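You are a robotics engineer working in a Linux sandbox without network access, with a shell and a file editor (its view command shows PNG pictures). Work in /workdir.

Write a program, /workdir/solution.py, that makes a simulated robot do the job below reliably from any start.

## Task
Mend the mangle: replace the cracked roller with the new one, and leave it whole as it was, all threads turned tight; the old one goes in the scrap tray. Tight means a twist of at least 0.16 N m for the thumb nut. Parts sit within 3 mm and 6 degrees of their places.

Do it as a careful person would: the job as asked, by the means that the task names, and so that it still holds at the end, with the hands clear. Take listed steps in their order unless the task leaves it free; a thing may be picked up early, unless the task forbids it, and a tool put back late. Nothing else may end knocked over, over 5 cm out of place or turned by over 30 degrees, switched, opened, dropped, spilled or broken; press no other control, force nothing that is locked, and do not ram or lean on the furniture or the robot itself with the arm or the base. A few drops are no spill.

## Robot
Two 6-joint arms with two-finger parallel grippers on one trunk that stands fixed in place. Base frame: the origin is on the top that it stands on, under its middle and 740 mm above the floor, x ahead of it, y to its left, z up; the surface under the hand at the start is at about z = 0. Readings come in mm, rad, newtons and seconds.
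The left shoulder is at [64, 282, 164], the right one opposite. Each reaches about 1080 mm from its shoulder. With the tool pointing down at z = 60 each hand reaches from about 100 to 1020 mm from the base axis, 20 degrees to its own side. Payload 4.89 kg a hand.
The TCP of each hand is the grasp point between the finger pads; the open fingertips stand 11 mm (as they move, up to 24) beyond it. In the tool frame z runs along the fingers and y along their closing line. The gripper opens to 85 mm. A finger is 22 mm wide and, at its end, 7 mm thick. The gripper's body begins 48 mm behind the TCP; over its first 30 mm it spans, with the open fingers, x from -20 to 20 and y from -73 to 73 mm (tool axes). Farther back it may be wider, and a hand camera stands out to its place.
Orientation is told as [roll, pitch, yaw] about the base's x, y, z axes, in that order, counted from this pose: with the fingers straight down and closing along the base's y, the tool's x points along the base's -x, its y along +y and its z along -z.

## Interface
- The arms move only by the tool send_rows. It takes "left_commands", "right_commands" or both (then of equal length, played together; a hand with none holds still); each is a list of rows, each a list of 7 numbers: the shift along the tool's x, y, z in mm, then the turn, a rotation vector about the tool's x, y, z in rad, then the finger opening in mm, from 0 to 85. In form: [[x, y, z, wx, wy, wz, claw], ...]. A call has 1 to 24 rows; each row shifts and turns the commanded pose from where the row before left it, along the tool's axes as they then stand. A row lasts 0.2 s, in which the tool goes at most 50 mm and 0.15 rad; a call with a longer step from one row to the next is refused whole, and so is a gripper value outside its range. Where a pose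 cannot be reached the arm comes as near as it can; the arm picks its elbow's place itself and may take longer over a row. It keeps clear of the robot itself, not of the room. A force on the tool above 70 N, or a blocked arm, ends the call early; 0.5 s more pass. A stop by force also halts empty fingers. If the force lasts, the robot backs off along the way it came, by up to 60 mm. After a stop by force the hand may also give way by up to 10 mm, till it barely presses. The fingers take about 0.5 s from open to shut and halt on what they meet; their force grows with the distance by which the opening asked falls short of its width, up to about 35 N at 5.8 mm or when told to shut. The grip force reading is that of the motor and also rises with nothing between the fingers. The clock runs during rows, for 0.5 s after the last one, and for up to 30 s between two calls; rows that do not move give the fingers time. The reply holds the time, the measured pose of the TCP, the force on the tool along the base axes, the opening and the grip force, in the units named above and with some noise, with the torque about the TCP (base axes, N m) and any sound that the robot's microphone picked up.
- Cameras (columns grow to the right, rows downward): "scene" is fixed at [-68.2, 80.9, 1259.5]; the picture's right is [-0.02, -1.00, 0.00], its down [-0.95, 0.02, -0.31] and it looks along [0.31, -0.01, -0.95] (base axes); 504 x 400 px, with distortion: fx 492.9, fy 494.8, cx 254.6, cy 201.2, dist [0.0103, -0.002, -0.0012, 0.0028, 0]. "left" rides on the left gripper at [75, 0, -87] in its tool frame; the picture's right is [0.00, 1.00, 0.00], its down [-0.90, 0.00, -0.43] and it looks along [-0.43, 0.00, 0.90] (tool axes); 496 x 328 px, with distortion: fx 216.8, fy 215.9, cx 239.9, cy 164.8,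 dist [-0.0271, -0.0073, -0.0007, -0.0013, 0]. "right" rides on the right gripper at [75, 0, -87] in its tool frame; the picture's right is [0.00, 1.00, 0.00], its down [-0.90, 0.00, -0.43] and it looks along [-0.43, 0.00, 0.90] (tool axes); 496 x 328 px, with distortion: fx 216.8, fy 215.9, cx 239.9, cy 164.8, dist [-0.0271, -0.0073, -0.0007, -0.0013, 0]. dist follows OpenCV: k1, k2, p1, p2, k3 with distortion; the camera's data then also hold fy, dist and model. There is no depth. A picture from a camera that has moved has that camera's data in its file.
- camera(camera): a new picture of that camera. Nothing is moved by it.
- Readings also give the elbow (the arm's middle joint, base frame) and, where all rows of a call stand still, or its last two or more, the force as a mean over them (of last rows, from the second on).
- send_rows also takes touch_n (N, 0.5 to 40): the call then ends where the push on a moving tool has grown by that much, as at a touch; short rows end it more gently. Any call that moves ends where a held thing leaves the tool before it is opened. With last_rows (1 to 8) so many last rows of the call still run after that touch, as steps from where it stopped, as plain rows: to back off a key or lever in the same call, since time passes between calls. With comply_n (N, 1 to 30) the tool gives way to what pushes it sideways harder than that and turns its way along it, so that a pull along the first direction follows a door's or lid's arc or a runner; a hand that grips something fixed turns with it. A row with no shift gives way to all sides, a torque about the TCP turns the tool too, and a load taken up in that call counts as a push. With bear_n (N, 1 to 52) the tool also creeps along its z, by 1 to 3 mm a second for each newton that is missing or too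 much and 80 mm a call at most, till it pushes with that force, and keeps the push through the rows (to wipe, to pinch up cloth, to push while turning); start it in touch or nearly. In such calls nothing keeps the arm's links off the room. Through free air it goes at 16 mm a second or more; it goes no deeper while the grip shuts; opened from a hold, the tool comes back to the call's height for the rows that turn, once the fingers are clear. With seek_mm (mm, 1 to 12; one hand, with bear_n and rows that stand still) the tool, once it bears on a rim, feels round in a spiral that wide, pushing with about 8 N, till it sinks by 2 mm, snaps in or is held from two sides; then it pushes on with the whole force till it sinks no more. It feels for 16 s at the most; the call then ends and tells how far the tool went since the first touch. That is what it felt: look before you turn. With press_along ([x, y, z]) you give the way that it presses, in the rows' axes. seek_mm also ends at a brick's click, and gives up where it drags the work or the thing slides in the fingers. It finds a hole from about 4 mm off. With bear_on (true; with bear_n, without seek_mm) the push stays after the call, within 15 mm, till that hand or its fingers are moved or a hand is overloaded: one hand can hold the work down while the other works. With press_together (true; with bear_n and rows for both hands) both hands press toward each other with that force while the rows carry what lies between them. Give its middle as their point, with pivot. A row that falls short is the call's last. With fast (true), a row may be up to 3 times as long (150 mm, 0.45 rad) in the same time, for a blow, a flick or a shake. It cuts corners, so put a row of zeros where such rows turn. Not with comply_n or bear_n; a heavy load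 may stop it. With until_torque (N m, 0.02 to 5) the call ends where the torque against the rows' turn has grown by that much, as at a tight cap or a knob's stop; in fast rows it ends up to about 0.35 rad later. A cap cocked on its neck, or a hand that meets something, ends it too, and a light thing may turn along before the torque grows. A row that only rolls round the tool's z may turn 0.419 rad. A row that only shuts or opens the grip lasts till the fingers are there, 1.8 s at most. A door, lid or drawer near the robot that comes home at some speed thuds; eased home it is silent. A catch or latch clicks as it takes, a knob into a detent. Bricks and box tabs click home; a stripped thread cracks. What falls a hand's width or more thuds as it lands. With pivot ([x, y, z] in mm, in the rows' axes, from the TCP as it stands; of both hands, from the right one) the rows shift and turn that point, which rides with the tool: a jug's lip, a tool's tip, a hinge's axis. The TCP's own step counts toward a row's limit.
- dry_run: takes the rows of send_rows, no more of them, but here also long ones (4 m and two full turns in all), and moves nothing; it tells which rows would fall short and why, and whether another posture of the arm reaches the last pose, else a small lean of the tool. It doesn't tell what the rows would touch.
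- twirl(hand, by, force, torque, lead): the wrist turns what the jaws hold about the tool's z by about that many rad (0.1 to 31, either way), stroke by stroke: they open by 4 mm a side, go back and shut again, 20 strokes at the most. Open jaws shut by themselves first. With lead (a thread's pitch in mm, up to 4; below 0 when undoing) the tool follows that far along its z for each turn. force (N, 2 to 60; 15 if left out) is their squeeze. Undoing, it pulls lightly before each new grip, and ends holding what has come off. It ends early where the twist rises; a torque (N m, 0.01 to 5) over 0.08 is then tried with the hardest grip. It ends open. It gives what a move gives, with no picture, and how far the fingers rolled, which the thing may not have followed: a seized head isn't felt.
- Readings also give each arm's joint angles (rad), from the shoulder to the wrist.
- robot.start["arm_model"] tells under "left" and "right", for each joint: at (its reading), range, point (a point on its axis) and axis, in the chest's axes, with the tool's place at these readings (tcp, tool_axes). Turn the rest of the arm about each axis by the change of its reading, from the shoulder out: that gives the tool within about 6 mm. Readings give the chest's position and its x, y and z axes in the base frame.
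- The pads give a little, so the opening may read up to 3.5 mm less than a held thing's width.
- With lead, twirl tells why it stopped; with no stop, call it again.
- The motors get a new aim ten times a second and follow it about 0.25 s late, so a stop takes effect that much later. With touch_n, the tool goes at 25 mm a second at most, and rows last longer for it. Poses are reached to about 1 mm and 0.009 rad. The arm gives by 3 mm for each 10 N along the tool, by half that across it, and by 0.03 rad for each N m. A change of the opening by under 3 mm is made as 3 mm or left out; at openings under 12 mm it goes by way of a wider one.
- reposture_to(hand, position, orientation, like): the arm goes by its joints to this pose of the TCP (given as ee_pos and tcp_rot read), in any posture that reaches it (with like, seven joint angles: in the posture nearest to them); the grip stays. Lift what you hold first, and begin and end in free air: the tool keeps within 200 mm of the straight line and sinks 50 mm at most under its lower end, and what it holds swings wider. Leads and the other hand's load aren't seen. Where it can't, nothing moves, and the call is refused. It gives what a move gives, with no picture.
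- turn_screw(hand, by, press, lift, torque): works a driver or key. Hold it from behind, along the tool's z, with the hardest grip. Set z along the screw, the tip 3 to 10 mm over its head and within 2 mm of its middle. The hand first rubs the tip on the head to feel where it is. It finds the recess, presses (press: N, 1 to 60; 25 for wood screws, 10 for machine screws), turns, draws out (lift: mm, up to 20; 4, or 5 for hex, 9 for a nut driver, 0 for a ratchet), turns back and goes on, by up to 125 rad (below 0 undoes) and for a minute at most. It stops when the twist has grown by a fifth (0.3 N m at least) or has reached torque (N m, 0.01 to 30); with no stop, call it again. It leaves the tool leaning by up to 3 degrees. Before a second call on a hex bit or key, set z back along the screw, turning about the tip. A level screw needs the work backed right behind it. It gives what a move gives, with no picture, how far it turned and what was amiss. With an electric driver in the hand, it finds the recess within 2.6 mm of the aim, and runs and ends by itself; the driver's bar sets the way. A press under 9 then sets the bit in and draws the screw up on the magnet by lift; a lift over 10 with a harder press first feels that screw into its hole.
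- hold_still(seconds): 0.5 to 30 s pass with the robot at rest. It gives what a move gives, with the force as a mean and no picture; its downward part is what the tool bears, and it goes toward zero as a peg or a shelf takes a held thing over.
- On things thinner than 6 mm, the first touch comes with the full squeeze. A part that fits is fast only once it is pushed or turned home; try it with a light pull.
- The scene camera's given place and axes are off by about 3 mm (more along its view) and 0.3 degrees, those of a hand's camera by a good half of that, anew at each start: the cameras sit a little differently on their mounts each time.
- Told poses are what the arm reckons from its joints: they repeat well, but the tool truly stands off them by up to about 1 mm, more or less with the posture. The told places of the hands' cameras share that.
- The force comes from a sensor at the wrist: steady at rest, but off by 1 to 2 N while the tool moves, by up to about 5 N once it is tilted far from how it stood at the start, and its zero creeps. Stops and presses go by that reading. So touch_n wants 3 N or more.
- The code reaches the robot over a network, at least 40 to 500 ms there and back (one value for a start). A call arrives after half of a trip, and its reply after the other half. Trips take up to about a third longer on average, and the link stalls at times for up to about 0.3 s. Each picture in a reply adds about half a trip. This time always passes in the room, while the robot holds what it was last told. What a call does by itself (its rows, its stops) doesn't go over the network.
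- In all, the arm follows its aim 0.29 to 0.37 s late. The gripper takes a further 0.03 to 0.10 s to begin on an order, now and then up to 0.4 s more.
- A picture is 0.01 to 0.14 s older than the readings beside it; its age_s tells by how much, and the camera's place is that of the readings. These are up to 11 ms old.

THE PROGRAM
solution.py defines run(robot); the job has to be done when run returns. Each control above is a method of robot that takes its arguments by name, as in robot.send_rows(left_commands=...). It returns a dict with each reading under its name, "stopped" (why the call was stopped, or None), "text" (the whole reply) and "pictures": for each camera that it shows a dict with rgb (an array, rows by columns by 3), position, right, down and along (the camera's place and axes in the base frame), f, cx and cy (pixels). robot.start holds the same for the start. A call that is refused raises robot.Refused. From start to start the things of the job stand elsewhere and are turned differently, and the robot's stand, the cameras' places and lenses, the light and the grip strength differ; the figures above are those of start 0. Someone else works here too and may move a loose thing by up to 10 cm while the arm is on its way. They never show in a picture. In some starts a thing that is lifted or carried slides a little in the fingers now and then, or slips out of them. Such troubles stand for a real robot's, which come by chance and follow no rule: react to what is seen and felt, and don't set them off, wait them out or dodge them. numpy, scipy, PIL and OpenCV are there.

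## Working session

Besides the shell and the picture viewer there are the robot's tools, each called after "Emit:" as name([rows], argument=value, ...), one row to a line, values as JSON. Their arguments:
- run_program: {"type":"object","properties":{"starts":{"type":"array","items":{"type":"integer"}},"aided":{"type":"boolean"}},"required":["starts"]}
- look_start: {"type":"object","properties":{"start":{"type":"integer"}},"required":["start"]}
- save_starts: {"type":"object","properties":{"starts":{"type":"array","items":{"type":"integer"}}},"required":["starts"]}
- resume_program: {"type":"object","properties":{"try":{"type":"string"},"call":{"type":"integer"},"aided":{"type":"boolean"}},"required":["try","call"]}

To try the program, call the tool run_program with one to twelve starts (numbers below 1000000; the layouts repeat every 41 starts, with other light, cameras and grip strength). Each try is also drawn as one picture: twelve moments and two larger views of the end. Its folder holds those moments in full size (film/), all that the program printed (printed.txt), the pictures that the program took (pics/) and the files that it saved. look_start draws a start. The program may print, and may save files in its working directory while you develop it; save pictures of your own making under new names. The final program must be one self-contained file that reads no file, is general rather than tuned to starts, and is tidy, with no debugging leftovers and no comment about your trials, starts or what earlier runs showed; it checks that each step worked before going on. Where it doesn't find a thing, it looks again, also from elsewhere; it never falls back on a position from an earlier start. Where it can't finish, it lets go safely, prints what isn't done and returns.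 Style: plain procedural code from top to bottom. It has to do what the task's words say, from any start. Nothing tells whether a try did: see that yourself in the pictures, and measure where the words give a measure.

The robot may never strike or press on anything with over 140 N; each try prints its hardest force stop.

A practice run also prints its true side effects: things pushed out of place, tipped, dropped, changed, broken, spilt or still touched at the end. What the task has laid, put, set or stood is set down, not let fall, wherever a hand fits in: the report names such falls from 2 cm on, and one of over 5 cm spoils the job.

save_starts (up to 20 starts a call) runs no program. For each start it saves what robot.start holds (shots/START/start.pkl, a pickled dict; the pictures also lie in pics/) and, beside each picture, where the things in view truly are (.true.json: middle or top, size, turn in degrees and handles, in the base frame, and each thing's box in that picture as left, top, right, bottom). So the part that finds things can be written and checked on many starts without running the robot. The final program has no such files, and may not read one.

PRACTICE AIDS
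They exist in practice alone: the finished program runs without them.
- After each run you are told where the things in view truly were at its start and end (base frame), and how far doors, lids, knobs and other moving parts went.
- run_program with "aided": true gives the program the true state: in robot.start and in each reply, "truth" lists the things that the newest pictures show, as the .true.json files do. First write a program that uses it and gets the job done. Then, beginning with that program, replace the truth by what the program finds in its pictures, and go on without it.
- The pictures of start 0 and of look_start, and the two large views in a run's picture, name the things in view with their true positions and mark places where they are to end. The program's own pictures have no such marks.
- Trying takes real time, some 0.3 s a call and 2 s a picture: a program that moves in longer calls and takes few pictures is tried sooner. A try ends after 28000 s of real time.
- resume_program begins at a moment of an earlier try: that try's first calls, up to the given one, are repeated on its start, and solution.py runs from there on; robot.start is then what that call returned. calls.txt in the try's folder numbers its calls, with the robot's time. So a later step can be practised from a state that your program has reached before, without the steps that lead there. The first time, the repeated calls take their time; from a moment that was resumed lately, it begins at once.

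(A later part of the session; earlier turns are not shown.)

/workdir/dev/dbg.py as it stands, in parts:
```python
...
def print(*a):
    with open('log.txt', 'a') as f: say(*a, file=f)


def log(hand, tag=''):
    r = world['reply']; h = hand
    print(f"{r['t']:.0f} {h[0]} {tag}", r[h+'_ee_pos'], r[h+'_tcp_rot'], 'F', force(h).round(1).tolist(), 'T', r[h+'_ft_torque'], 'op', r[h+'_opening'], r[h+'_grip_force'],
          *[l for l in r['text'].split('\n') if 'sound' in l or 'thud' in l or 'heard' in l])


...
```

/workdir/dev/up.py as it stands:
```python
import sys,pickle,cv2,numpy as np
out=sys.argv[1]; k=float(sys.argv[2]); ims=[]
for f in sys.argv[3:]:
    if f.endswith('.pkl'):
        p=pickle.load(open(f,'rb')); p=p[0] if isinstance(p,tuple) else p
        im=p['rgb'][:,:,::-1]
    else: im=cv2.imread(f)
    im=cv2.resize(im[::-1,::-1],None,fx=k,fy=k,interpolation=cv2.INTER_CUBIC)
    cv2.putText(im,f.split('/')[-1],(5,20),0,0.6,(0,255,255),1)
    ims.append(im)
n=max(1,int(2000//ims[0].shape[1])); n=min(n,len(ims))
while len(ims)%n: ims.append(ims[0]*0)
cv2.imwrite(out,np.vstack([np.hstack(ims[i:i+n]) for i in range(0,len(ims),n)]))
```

Emit:
run_program(starts=[2,3,4,6,8,10,11,12,13,15,17,19], aided=true)

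```text
start 2: the program ran to its end; ended at 550 s after 316 calls; force stops 0; side effects: none; picture: runs/016_start2/film.png
truly, at the start (base frame, mm): new roller middle [443.0, 188.0, 21.0], turned 173.0 degrees; bearing block middle [348.0, 100.0, 166.0], turned -90.0 degrees; bearing block middle [348.0, -100.0, 166.0], turned -90.0 degrees; yoke bar middle [347.0, 0.0, 201.0], turned -90.0 degrees; thumb nut middle [348.0, 137.0, 217.0], turned -90.0 degrees; thumb nut middle [348.0, -137.0, 217.0], turned -90.0 degrees; cracked roller middle [349.0, 0.0, 130.0], turned -90.0 degrees; scrap top [368.0, -345.0, 4.0], turned -90.0 degrees; cranked lower roller middle [348.0, -19.0, 84.0], turned to 0.0 degrees (shut 0.0, open 360.0)
truly, at the end (base frame, mm): new roller middle [349.0, 0.0, 130.0], turned 90.0 degrees; bearing block middle [348.0, 100.0, 166.0], turned -90.0 degrees; bearing block middle [348.0, -100.0, 166.0], turned -90.0 degrees; yoke bar middle [348.0, 1.0, 201.0], turned -90.0 degrees; thumb nut middle [348.0, 137.0, 225.0], turned -112.0 degrees; thumb nut middle [348.0, -137.0, 225.0], turned -94.0 degrees; cracked roller middle [368.0, -351.0, 25.0], turned 180.0 degrees; scrap top [368.0, -345.0, 4.0], turned -90.0 degrees
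truly, parts that move: cranked lower roller turns from 0 (shut) to 360 (open) degrees: 0 at the start, 0 to 0.3 on the way, 0.3 at the end

start 3: the program ran to its end; ended at 525 s after 315 calls; force stops 0; side effects: none; picture: runs/016_start3/film.png
truly, at the start (base frame, mm): new roller middle [238.0, 227.0, 21.0], turned 17.0 degrees; bearing block middle [298.0, 100.0, 166.0], turned -90.0 degrees; bearing block middle [298.0, -100.0, 166.0], turned -90.0 degrees; yoke bar middle [297.0, 0.0, 201.0], turned -90.0 degrees; thumb nut middle [298.0, 137.0, 217.0], turned -90.0 degrees; thumb nut middle [298.0, -137.0, 217.0], turned -90.0 degrees; cracked roller middle [299.0, 0.0, 130.0], turned -90.0 degrees; scrap top [318.0, -345.0, 4.0], turned -90.0 degrees; mangle leaflet middle [529.0, 370.0, 133.0], turned -86.0 degrees; cranked lower roller middle [298.0, -19.0, 84.0], turned to 0.0 degrees (shut 0.0, open 360.0)
truly, at the end (base frame, mm): new roller middle [298.0, 0.0, 130.0], turned 90.0 degrees; bearing block middle [298.0, 101.0, 166.0], turned -90.0 degrees; bearing block middle [298.0, -100.0, 166.0], turned -90.0 degrees; yoke bar middle [298.0, 0.0, 201.0], turned -90.0 degrees; thumb nut middle [298.0, 137.0, 225.0], turned -112.0 degrees; thumb nut middle [298.0, -137.0, 225.0], turned -95.0 degrees; cracked roller middle [318.0, -349.0, 25.0], turned 180.0 degrees; scrap top [318.0, -345.0, 4.0], turned -90.0 degrees
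truly, parts that move: cranked lower roller turns from 0 (shut) to 360 (open) degrees: 0 at the start, 0 to 0 on the way, -0 at the end

start 4: the program ran to its end; ended at 539 s after 323 calls; force stops 0; side effects: none; picture: runs/016_start4/film.png
truly, at the start (base frame, mm): new roller middle [331.0, 318.0, 21.0], turned 120.0 degrees; bearing block middle [248.0, 250.0, 166.0], turned -90.0 degrees; bearing block middle [248.0, 50.0, 166.0], turned -90.0 degrees; yoke bar middle [247.0, 150.0, 201.0], turned -90.0 degrees; thumb nut middle [248.0, 287.0, 217.0], turned -90.0 degrees; thumb nut middle [248.0, 13.0, 217.0], turned -90.0 degrees; cracked roller middle [249.0, 150.0, 130.0], turned -90.0 degrees; scrap top [268.0, -195.0, 4.0], turned -90.0 degrees; mangle leaflet middle [550.0, 499.0, 133.0], turned -86.0 degrees; cranked lower roller middle [248.0, 131.0, 84.0], turned to 0.0 degrees (shut 0.0, open 360.0)
truly, at the end (base frame, mm): new roller middle [248.0, 150.0, 130.0], turned 90.0 degrees; bearing block middle [247.0, 250.0, 166.0], turned -90.0 degrees; bearing block middle [247.0, 50.0, 166.0], turned -90.0 degrees; yoke bar middle [248.0, 150.0, 201.0], turned -90.0 degrees; thumb nut middle [248.0, 287.0, 225.0], turned -166.0 degrees; thumb nut middle [248.0, 13.0, 225.0], turned -158.0 degrees; cracked roller middle [267.0, -198.0, 25.0], turned 180.0 degrees; scrap top [268.0, -195.0, 4.0], turned -90.0 degrees
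truly, parts that move: cranked lower roller turns from 0 (shut) to 360 (open) degrees: 0 at the start, 0 to 0.2 on the way, 0.2 at the end

start 6: the program ran to its end; ended at 594 s after 319 calls; force stops 0; side effects: none; picture: runs/016_start6/film.png
truly, at the start (base frame, mm): new roller middle [313.0, 307.0, 21.0], turned 32.0 degrees; bearing block middle [348.0, 150.0, 166.0], turned -90.0 degrees; bearing block middle [348.0, -50.0, 166.0], turned -90.0 degrees; yoke bar middle [347.0, 50.0, 201.0], turned -90.0 degrees; thumb nut middle [348.0, 187.0, 217.0], turned -90.0 degrees; thumb nut middle [348.0, -87.0, 217.0], turned -90.0 degrees; cracked roller middle [349.0, 50.0, 130.0], turned -90.0 degrees; scrap top [368.0, -295.0, 4.0], turned -90.0 degrees; mangle leaflet middle [633.0, 376.0, 133.0], turned -78.0 degrees; cranked lower roller middle [348.0, 31.0, 84.0], turned to 0.0 degrees (shut 0.0, open 360.0)
truly, at the end (base frame, mm): new roller middle [348.0, 50.0, 130.0], turned -90.0 degrees; bearing block middle [348.0, 150.0, 166.0], turned -90.0 degrees; bearing block middle [348.0, -50.0, 166.0], turned -90.0 degrees; yoke bar middle [348.0, 51.0, 201.0], turned -90.0 degrees; thumb nut middle [348.0, 187.0, 225.0], turned -158.0 degrees; thumb nut middle [348.0, -87.0, 225.0], turned -158.0 degrees; cracked roller middle [367.0, -298.0, 25.0], turned 180.0 degrees; scrap top [368.0, -295.0, 4.0], turned -90.0 degrees
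truly, parts that move: cranked lower roller turns from 0 (shut) to 360 (open) degrees: 0 at the start, -0.1 to 0 on the way, -0.1 at the end

start 8: the program ran to its end; ended at 519 s after 321 calls; force stops 0; side effects: none; picture: runs/016_start8/film.png
truly, at the start (base frame, mm): new roller middle [371.0, 235.0, 21.0], turned -174.0 degrees; bearing block middle [298.0, 100.0, 166.0], turned -90.0 degrees; bearing block middle [298.0, -100.0, 166.0], turned -90.0 degrees; yoke bar middle [297.0, 0.0, 201.0], turned -90.0 degrees; thumb nut middle [298.0, 137.0, 217.0], turned -90.0 degrees; thumb nut middle [298.0, -137.0, 217.0], turned -90.0 degrees; cracked roller middle [299.0, 0.0, 130.0], turned -90.0 degrees; scrap top [318.0, -345.0, 4.0], turned -90.0 degrees; cranked lower roller middle [298.0, -19.0, 84.0], turned to 0.0 degrees (shut 0.0, open 360.0)
truly, at the end (base frame, mm): new roller middle [299.0, 0.0, 130.0], turned 90.0 degrees; bearing block middle [297.0, 101.0, 166.0], turned -90.0 degrees; bearing block middle [297.0, -100.0, 166.0], turned -90.0 degrees; yoke bar middle [298.0, 1.0, 201.0], turned -90.0 degrees; thumb nut middle [390.0, -70.0, 8.0], turned -89.0 degrees; thumb nut middle [298.0, -137.0, 225.0], turned -113.0 degrees; cracked roller middle [319.0, -351.0, 25.0], turned 180.0 degrees; scrap top [318.0, -345.0, 4.0], turned -90.0 degrees; cranked lower roller middle [298.0, -19.0, 84.0], turned to 0.2 degrees (shut 0.0, open 360.0); scrap tray middle [318.0, -345.0, 15.0], turned -90.0 degrees
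truly, parts that move: cranked lower roller turns from 0 (shut) to 360 (open) degrees: 0 at the start, 0 to 0.2 on the way, 0.2 at the end
STUCK travel

start 10: the program ran to its end; ended at 509 s after 316 calls; force stops 0; side effects: none; picture: runs/016_start10/film.png
truly, at the start (base frame, mm): new roller middle [355.0, 255.0, 36.0], turned 6.0 degrees; bearing block middle [298.0, 50.0, 166.0], turned -90.0 degrees; bearing block middle [298.0, -150.0, 166.0], turned -90.0 degrees; yoke bar middle [298.0, -50.0, 201.0], turned -90.0 degrees; thumb nut middle [298.0, 87.0, 217.0], turned -90.0 degrees; thumb nut middle [298.0, -187.0, 217.0], turned -90.0 degrees; cracked roller middle [298.0, -50.0, 130.0], turned -90.0 degrees; scrap top [318.0, -395.0, 4.0], turned -90.0 degrees; cranked lower roller middle [298.0, -69.0, 84.0], turned to 0.0 degrees (shut 0.0, open 360.0)
truly, at the end (base frame, mm): new roller middle [298.0, -50.0, 130.0], turned -90.0 degrees; bearing block middle [299.0, 50.0, 166.0], turned -90.0 degrees; yoke bar middle [299.0, -49.0, 201.0], turned -90.0 degrees; thumb nut middle [298.0, 87.0, 225.0], turned -158.0 degrees; thumb nut middle [298.0, -187.0, 225.0], turned -122.0 degrees; cracked roller middle [319.0, -399.0, 25.0], turned 180.0 degrees; scrap top [318.0, -395.0, 4.0], turned -90.0 degrees
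truly, parts that move: cranked lower roller turns from 0 (shut) to 360 (open) degrees: 0 at the start, 0 to 0.1 on the way, 0 at the end

start 11: the program ran to its end; ended at 320 s after 174 calls; force stops 0; side effects: none; picture: runs/016_start11/film.png
truly, at the start (base frame, mm): new roller middle [284.0, 322.0, 21.0], turned -171.0 degrees; bearing block middle [348.0, 150.0, 166.0], turned -90.0 degrees; bearing block middle [348.0, -50.0, 166.0], turned -90.0 degrees; yoke bar middle [347.0, 50.0, 201.0], turned -90.0 degrees; thumb nut middle [348.0, 187.0, 217.0], turned -90.0 degrees; thumb nut middle [348.0, -87.0, 217.0], turned -90.0 degrees; cracked roller middle [349.0, 50.0, 130.0], turned -90.0 degrees; scrap top [368.0, -295.0, 4.0], turned -90.0 degrees; cranked lower roller middle [348.0, 31.0, 84.0], turned to 0.0 degrees (shut 0.0, open 360.0)
truly, at the end (base frame, mm): new roller middle [284.0, 322.0, 21.0], turned -171.0 degrees; bearing block middle [489.0, -25.0, 27.0], turned -90.0 degrees; bearing block middle [589.0, -279.0, 27.0], turned 90.0 degrees; yoke bar middle [589.0, -90.0, 8.0], turned -90.0 degrees; thumb nut middle [478.0, -89.0, 8.0], turned -68.0 degrees; thumb nut middle [478.0, -159.0, 8.0], turned -34.0 degrees; cracked roller middle [368.0, -291.0, 25.0], turned -180.0 degrees; scrap top [368.0, -295.0, 4.0], turned -90.0 degrees; scrap tray middle [368.0, -295.0, 15.0], turned -90.0 degrees; cranked lower roller middle [348.0, 31.0, 84.0], turned to -0.4 degrees (shut 0.0, open 360.0)
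truly, parts that move: cranked lower roller turns from 0 (shut) to 360 (open) degrees: 0 at the start, -0.4 to 0 on the way, -0.4 at the end
STUCK no grasp

start 12: the program ran to its end; ended at 544 s after 335 calls; force stops 0; side effects: none; picture: runs/016_start12/film.png
truly, at the start (base frame, mm): new roller middle [370.0, 371.0, 21.0], turned 2.0 degrees; bearing block middle [348.0, 50.0, 166.0], turned -90.0 degrees; bearing block middle [348.0, -150.0, 166.0], turned -90.0 degrees; yoke bar middle [347.0, -50.0, 201.0], turned -90.0 degrees; thumb nut middle [348.0, 87.0, 217.0], turned -90.0 degrees; thumb nut middle [348.0, -187.0, 217.0], turned -90.0 degrees; cracked roller middle [349.0, -50.0, 130.0], turned -90.0 degrees; scrap top [368.0, -395.0, 4.0], turned -90.0 degrees; cranked lower roller middle [348.0, -69.0, 84.0], turned to 0.0 degrees (shut 0.0, open 360.0)
truly, at the end (base frame, mm): new roller middle [348.0, -51.0, 130.0], turned -90.0 degrees; bearing block middle [348.0, 49.0, 166.0], turned -90.0 degrees; bearing block middle [347.0, -150.0, 166.0], turned -90.0 degrees; yoke bar middle [348.0, -50.0, 201.0], turned -90.0 degrees; thumb nut middle [348.0, 87.0, 225.0], turned -158.0 degrees; thumb nut middle [348.0, -187.0, 225.0], turned -68.0 degrees; cracked roller middle [368.0, -400.0, 25.0], turned 180.0 degrees; scrap top [368.0, -395.0, 4.0], turned -90.0 degrees
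truly, parts that move: cranked lower roller turns from 0 (shut) to 360 (open) degrees: 0 at the start, -0.3 to 0 on the way, -0.2 at the end

start 13: the program ran to its end; ended at 508 s after 313 calls; force stops 0; side effects: none; picture: runs/016_start13/film.png
truly, at the start (base frame, mm): new roller middle [283.0, 329.0, 36.0], turned -13.0 degrees; bearing block middle [348.0, 150.0, 166.0], turned -90.0 degrees; bearing block middle [348.0, -50.0, 166.0], turned -90.0 degrees; yoke bar middle [348.0, 50.0, 201.0], turned -90.0 degrees; thumb nut middle [348.0, 187.0, 217.0], turned -90.0 degrees; thumb nut middle [348.0, -87.0, 217.0], turned -90.0 degrees; cracked roller middle [348.0, 50.0, 130.0], turned -90.0 degrees; scrap top [368.0, -295.0, 4.0], turned -90.0 degrees; mangle leaflet middle [572.0, 439.0, 133.0], turned -106.0 degrees; cranked lower roller middle [348.0, 31.0, 84.0], turned to 0.0 degrees (shut 0.0, open 360.0)
truly, at the end (base frame, mm): new roller middle [349.0, 49.0, 130.0], turned 90.0 degrees; bearing block middle [347.0, 150.0, 166.0], turned -90.0 degrees; bearing block middle [347.0, -50.0, 166.0], turned -90.0 degrees; yoke bar middle [348.0, 50.0, 201.0], turned -90.0 degrees; thumb nut middle [348.0, 187.0, 225.0], turned -158.0 degrees; thumb nut middle [348.0, -87.0, 225.0], turned -157.0 degrees; cracked roller middle [368.0, -299.0, 25.0], turned -180.0 degrees; scrap top [368.0, -295.0, 4.0], turned -90.0 degrees
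truly, parts that move: cranked lower roller turns from 0 (shut) to 360 (open) degrees: 0 at the start, 0 to 0.3 on the way, 0.3 at the end

start 15: the program ran to its end; ended at 517 s after 317 calls; force stops 0; side effects: none; picture: runs/016_start15/film.png
truly, at the start (base frame, mm): new roller middle [204.0, 167.0, 21.0], turned -127.0 degrees; bearing block middle [298.0, 100.0, 166.0], turned -90.0 degrees; bearing block middle [298.0, -100.0, 166.0], turned -90.0 degrees; yoke bar middle [297.0, 0.0, 201.0], turned -90.0 degrees; thumb nut middle [298.0, 137.0, 217.0], turned -90.0 degrees; thumb nut middle [298.0, -137.0, 217.0], turned -90.0 degrees; cracked roller middle [299.0, 0.0, 130.0], turned -90.0 degrees; scrap top [318.0, -345.0, 4.0], turned -90.0 degrees; scrap tray middle [318.0, -345.0, 15.0], turned -90.0 degrees; cranked lower roller middle [298.0, -19.0, 84.0], turned to 0.0 degrees (shut 0.0, open 360.0)
truly, at the end (base frame, mm): new roller middle [299.0, -1.0, 130.0], turned 90.0 degrees; bearing block middle [297.0, 100.0, 166.0], turned -90.0 degrees; bearing block middle [298.0, -100.0, 166.0], turned -90.0 degrees; yoke bar middle [297.0, 0.0, 201.0], turned -90.0 degrees; thumb nut middle [298.0, 137.0, 225.0], turned -158.0 degrees; thumb nut middle [298.0, -137.0, 225.0], turned -120.0 degrees; cracked roller middle [318.0, -345.0, 25.0], turned 180.0 degrees; scrap top [318.0, -345.0, 4.0], turned -90.0 degrees
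truly, parts that move: cranked lower roller turns from 0 (shut) to 360 (open) degrees: 0 at the start, 0 to 0.6 on the way, 0.6 at the end

start 17: the program ran to its end; ended at 191 s after 76 calls; force stops 0; side effects: none; picture: runs/016_start17/film.png
truly, at the start (base frame, mm): new roller middle [277.0, 201.0, 21.0], turned 169.0 degrees; bearing block middle [298.0, 100.0, 166.0], turned -90.0 degrees; bearing block middle [298.0, -100.0, 166.0], turned -90.0 degrees; yoke bar middle [297.0, 0.0, 201.0], turned -90.0 degrees; thumb nut middle [298.0, 137.0, 217.0], turned -90.0 degrees; thumb nut middle [298.0, -137.0, 217.0], turned -90.0 degrees; cracked roller middle [299.0, 0.0, 130.0], turned -90.0 degrees; scrap top [318.0, -345.0, 4.0], turned -90.0 degrees; mangle leaflet middle [553.0, 345.0, 133.0], turned -94.0 degrees; cranked lower roller middle [298.0, -19.0, 84.0], turned to 0.0 degrees (shut 0.0, open 360.0)
truly, at the end (base frame, mm): new roller middle [277.0, 201.0, 21.0], turned 169.0 degrees; bearing block middle [298.0, 100.0, 166.0], turned -90.0 degrees; bearing block middle [298.0, -100.0, 166.0], turned -90.0 degrees; yoke bar middle [297.0, 0.0, 201.0], turned -90.0 degrees; thumb nut middle [379.0, -38.0, 8.0], turned -20.0 degrees; thumb nut middle [429.0, -208.0, 8.0], turned -23.0 degrees; cracked roller middle [299.0, 0.0, 130.0], turned -90.0 degrees; scrap top [318.0, -345.0, 4.0], turned -90.0 degrees; cranked lower roller middle [298.0, -19.0, 84.0], turned to 0.0 degrees (shut 0.0, open 360.0); scrap tray middle [318.0, -345.0, 15.0], turned -90.0 degrees
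truly, parts that move: cranked lower roller turns from 0 (shut) to 360 (open) degrees: 0 at the start, 0 to 0 on the way, 0 at the end
STUCK travel

start 19: the program ran to its end; ended at 397 s after 238 calls; force stops 0; side effects: none; picture: runs/016_start19/film.png
truly, at the start (base frame, mm): new roller middle [387.0, 258.0, 21.0], turned -4.0 degrees; bearing block middle [348.0, 150.0, 166.0], turned -90.0 degrees; bearing block middle [348.0, -50.0, 166.0], turned -90.0 degrees; yoke bar middle [347.0, 50.0, 201.0], turned -90.0 degrees; thumb nut middle [348.0, 187.0, 217.0], turned -90.0 degrees; thumb nut middle [348.0, -87.0, 217.0], turned -90.0 degrees; cracked roller middle [349.0, 50.0, 130.0], turned -90.0 degrees; scrap top [368.0, -295.0, 4.0], turned -90.0 degrees; cranked lower roller middle [348.0, 31.0, 84.0], turned to 0.0 degrees (shut 0.0, open 360.0); mangle leaflet middle [659.0, 354.0, 133.0], turned -86.0 degrees
truly, at the end (base frame, mm): new roller middle [349.0, 49.0, 130.0], turned -90.0 degrees; bearing block middle [636.0, 107.0, 17.0], turned 73.0 degrees; bearing block middle [347.0, -49.0, 166.0], turned -90.0 degrees; yoke bar middle [588.0, -90.0, 8.0], turned -90.0 degrees; cracked roller middle [368.0, -299.0, 25.0], turned -180.0 degrees; scrap top [368.0, -295.0, 4.0], turned -90.0 degrees; cranked lower roller middle [348.0, 31.0, 84.0], turned to 0.5 degrees (shut 0.0, open 360.0); roller cradle middle [358.0, 380.0, 13.0], turned 0.0 degrees; mangle leaflet middle [659.0, 354.0, 133.0], turned -86.0 degrees
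truly, parts that move: cranked lower roller turns from 0 (shut) to 360 (open) degrees: 0 at the start, 0 to 0.5 on the way, 0.5 at the end
STUCK travel
```

```bash
cd /workdir; grep -H -E "left the tool|thud|STUCK" runs/016_*/log.txt | cut -c1-260
```

```text
runs/016_start11/log.txt:STUCK no grasp
runs/016_start17/log.txt:190 r STOP stopped in row 12 (right hand): the held thing left the tool; the commanded pose is now the measured [392.2, -65.6, 276.8] [-0.005, -0.007, 2.183] F [-0.1, -0.3, -0.4] T [0.05, 0.01, -0.01] op 0.0 28.0 heard: thud
runs/016_start17/log.txt:STUCK travel
runs/016_start19/log.txt:397 r STOP stopped in row 6 (right hand): the held thing left the tool; the commanded pose is now the measured  [373.0, 119.6, 296.9] [-0.003, 0.005, 1.569] F [0.3, 0.7, -0.9] T [-0.06, 0.07, 0.0] op 0.0 23.0 heard: thud
runs/016_start19/log.txt:STUCK travel
runs/016_start8/log.txt:519 r STOP stopped in row 5 (right hand): the held thing left the tool; the commanded pose is now the measured  [375.1, -28.0, 274.6] [0.0, 0.007, 0.938] F [-0.5, -0.1, -0.3] T [-0.01, -0.07, -0.01] op 0.0 31.0 heard: thud
runs/016_start8/log.txt:STUCK travel
```

```bash
cd /workdir; for s in 17 19 8; do echo == $s; grep -v seen runs/016_start$s/log.txt | tail -5 | cut -c1-230 | head -3;  grep "seen stuck" runs/016_start$s/log.txt; tail -7 runs/016_start$s/calls.txt | head -4; done; echo; for s in 2 3 4 6 8 10 11 12 13 15 17 19; do echo == $s $(ls runs/016_start$s/*far*pkl 2>/dev/null| wc -l); grep -E "seen .*(far|near|over)" runs/016_start$s/log.txt | grep -v -E "leaflet|cradle|tray"; done
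```

```text
== 17
184 r pull 6 [297.8, 136.6, 247.5] [-0.004, 0.001, -2.44] F [-0.0, -0.1, -1.6] T [0.04, -0.04, 0.02] op 27.5 37.8
   inhand nutoff [ 0.4 -0.1 20.5] yaw 62.0 tilt 0 ft [219.0, 236.0] op 27.5
190 r STOP stopped in row 12 (right hand): the held thing left the tool; the commanded pose is now the measured [392.2, -65.6, 276.8] [-0.005, -0.007, 2.183] F [-0.1, -0.3, -0.4] T [0.05, 0.01, -0.01] op 0.0 28.0 heard: thud
     seen stuck thumb nut [379.0, -38.0, 8.0] -20.0 0 [0.0, 16.0]
70 184.2 s camera
71 185.8 s send_rows
72 186.8 s send_rows
73 190.0 s send_rows
== 19
393 r grip block1 [488.0, -25.8, 51.1] [-0.001, 0.003, 1.571] F [-0.7, -0.4, 0.8] T [0.08, -0.06, 0.02] op 32.0 41.2
   inhand block1_grip [ 0.1  0.  24.1] yaw -90.0 tilt 0 ft [0.0, 54.0] op 32.0
397 r STOP stopped in row 6 (right hand): the held thing left the tool; the commanded pose is now the measured  [373.0, 119.6, 296.9] [-0.003, 0.005, 1.569] F [0.3, 0.7, -0.9] T [-0.06, 0.07, 0.0] op 0.0 23.0 heard: thud
     seen stuck bearing block [615.0, 109.0, 26.0] 42.0 92 [4.0, 47.0]
     seen stuck bearing block [633.0, 113.0, 23.0] 52.0 81 [1.0, 44.0]
     seen stuck bearing block [635.0, 108.0, 18.0] 67.0 92 [0.0, 36.0]
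232 393.1 s send_rows
233 393.1 s camera
234 395.1 s send_rows
235 396.6 s send_rows
== 8
515 r grip nut1 [428.1, -139.6, 27.5] [0.005, 0.004, 1.576] F [-0.4, -0.3, -0.5] T [0.02, -0.03, -0.01] op 27.6 42.2
   inhand nut1_grip [ 0.3  0.  19.5] yaw -68.0 tilt 0 ft [0.0, 16.0] op 27.6
519 r STOP stopped in row 5 (right hand): the held thing left the tool; the commanded pose is now the measured  [375.1, -28.0, 274.6] [0.0, 0.007, 0.938] F [-0.5, -0.1, -0.3] T [-0.01, -0.07, -0.01] op 0.0 31.0 heard: thud
     seen stuck thumb nut [390.0, -70.0, 8.0] -89.0 0 [0.0, 16.0]
315 514.9 s send_rows
316 515.0 s camera
317 517.1 s send_rows
318 518.6 s send_rows

== 2 6
== 3 6
== 4 6
== 6 6
== 8 7
     seen yoke_near yoke bar [596.0, -220.0, 8.0] -90.0 0 [0.0, 16.0]
== 10 6
== 11 0
== 12 6
== 13 6
== 15 6
== 17 0
== 19 3
```

```bash
cd /workdir; python3 - <<'E'
import re,glob,numpy as np
for f in sorted(glob.glob('runs/01[56]_*/log.txt')+glob.glob('runs/015_*/printed.txt')):
    prev=None; out=[]
    for l in open(f):
        m=re.match(r'\s+inhand (\S+) \[(.*?)\] yaw (\S+) tilt (\S+)',l)
        if not m: continue
        tag=m[1]; d=np.array(m[2].split(),float)
        if tag.endswith('grip') or tag=='nutoff': prev=d
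        elif tag.endswith(('carried','over')):
            if np.abs(d-prev).max()>1.6 or (float(m[4])>2 and not tag.startswith(('old','new'))): out.append(f"{tag}:{(d-prev).round(1)} t{m[4]}")
    print(f.split('/')[1],*out)
E
```

```text
015_start1
015_start14 block-1_over:[-0.7  0.   3.4] t0 yoke_over:[0.3 0.  2. ] t0 nut1_over:[0.1 0.  3.3] t0
015_start33
015_start5
016_start10
016_start11
016_start12 block-1_carried:[ 1.3 -2.  -0.1] t1 nut-1_over:[-1.1  1.7  0.2] t0
016_start13
016_start15 old_carried:[-0.3 -0.7  4.7] t6 block-1_over:[ 0.1 -0.5  8.3] t0 block1_over:[-0.1  0.1  2.3] t0
016_start17
016_start19 yoke_carried:[0.4 0.1 3. ] t0
016_start2 block-1_carried:[1.  0.8 5.5] t0 block-1_over:[-1.6 -0.9  8.2] t1
016_start3
016_start4
016_start6
016_start8 block-1_carried:[-0.2  0.   4.9] t0 block1_over:[-0.6 -0.6 11.4] t1
```

```bash
cd /workdir; ls runs/016_start2/*.pkl | xargs -n1 basename | tr '\n' ' '; python3 dev/up.py dev/v.png 1.3 runs/016_start{2,3,4,6,10,13}/p*_block1_far_right.pkl runs/016_start{8,17,19}/p*stuck_right.pkl
```

```text
p001_survey_left.pkl p002_survey_right.pkl p003_survey2_right.pkl p004_calib_right.pkl p005_calib_right.pkl p006_calib_right.pkl p007_calib_right.pkl p008_nutover_right.pkl p009_nutoff_right.pkl p010_nut-1_carried_right.pkl p011_nut-1_put_right.pkl p012_nutover_right.pkl p013_nutoff_right.pkl p014_nut1_carried_right.pkl p015_nut1_put_right.pkl p016_yokeover_right.pkl p017_yoke_grip_right.pkl p018_yoke_carried_right.pkl p019_yoke_put_right.pkl p020_blockover_right.pkl p021_block_grip_right.pkl p022_block-1_carried_right.pkl p023_block-1_put_right.pkl p024_blockover_right.pkl p025_block_grip_right.pkl p026_block1_carried_right.pkl p027_block1_put_right.pkl p028_oldover_right.pkl p029_old_grip_right.pkl p030_old_carried_right.pkl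 p031_old_put_right.pkl p032_new_far_left.pkl p033_new_near_left.pkl p034_new_grip_left.pkl p035_new_over_left.pkl p036_new_in_left.pkl p037_new_done_left.pkl p038_block-1_far_right.pkl p039_block-1_near_right.pkl p040_block-1_grip_right.pkl p041_block-1_over_right.pkl p042_block-1_in_right.pkl p043_block-1_done_right.pkl p044_block1_far_right.pkl p045_block1_near_right.pkl p046_block1_grip_right.pkl p047_block1_over_right.pkl p048_block1_in_right.pkl p049_block1_done_right.pkl p050_yoke_far_right.pkl p051_yoke_near_right.pkl p052_yoke_grip_right.pkl p053_yoke_over_right.pkl p054_yoke_in_right.pkl p055_yoke_done_right.pkl p056_nut-1_far_right.pkl p057_nut-1_near_right.pkl p058_nut-1_grip_right.pkl p059_nut-1_over_right.pkl p060_nut-1_in_right.pkl p061_nut-1_done_right.pkl p062_nut1_far_right.pkl p063_nut1_near_right.pkl p064_nut1_grip_right.pkl p065_nut1_over_right.pkl p066_nut1_in_right.pkl p067_nut1_done_right.pkl 
```

View /workdir/dev/v.png

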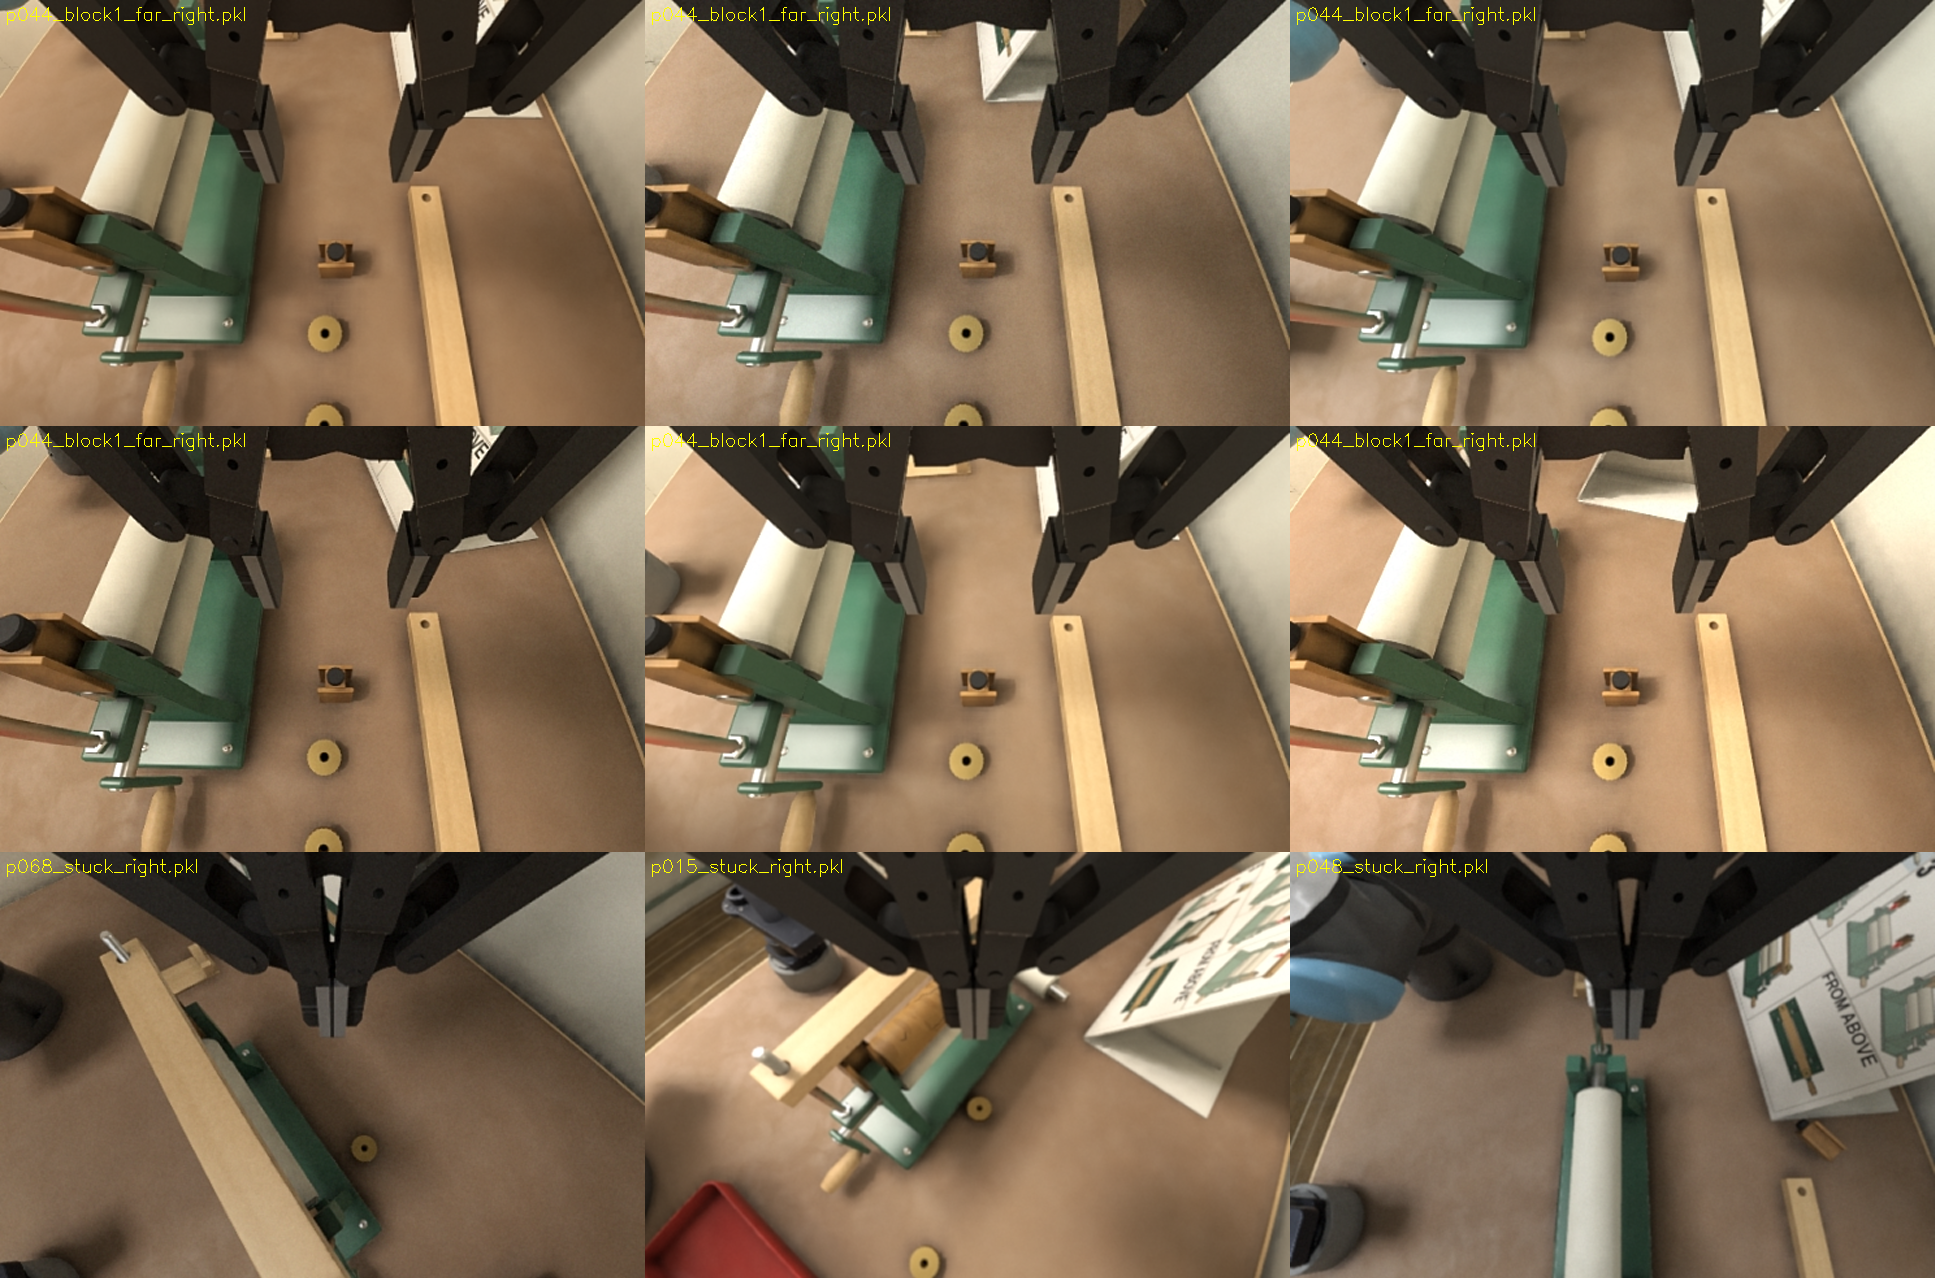

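```bash
cd /workdir; d=runs/016_start3; python3 dev/up.py dev/v.png 1.33 $d/p006* $d/p008* $d/p009* $d/p020* $d/p039* $d/p041* $d/p035* $d/p053* $d/p059* $d/p057* $d/p051* $d/p033*
```

```text
(no output)
```

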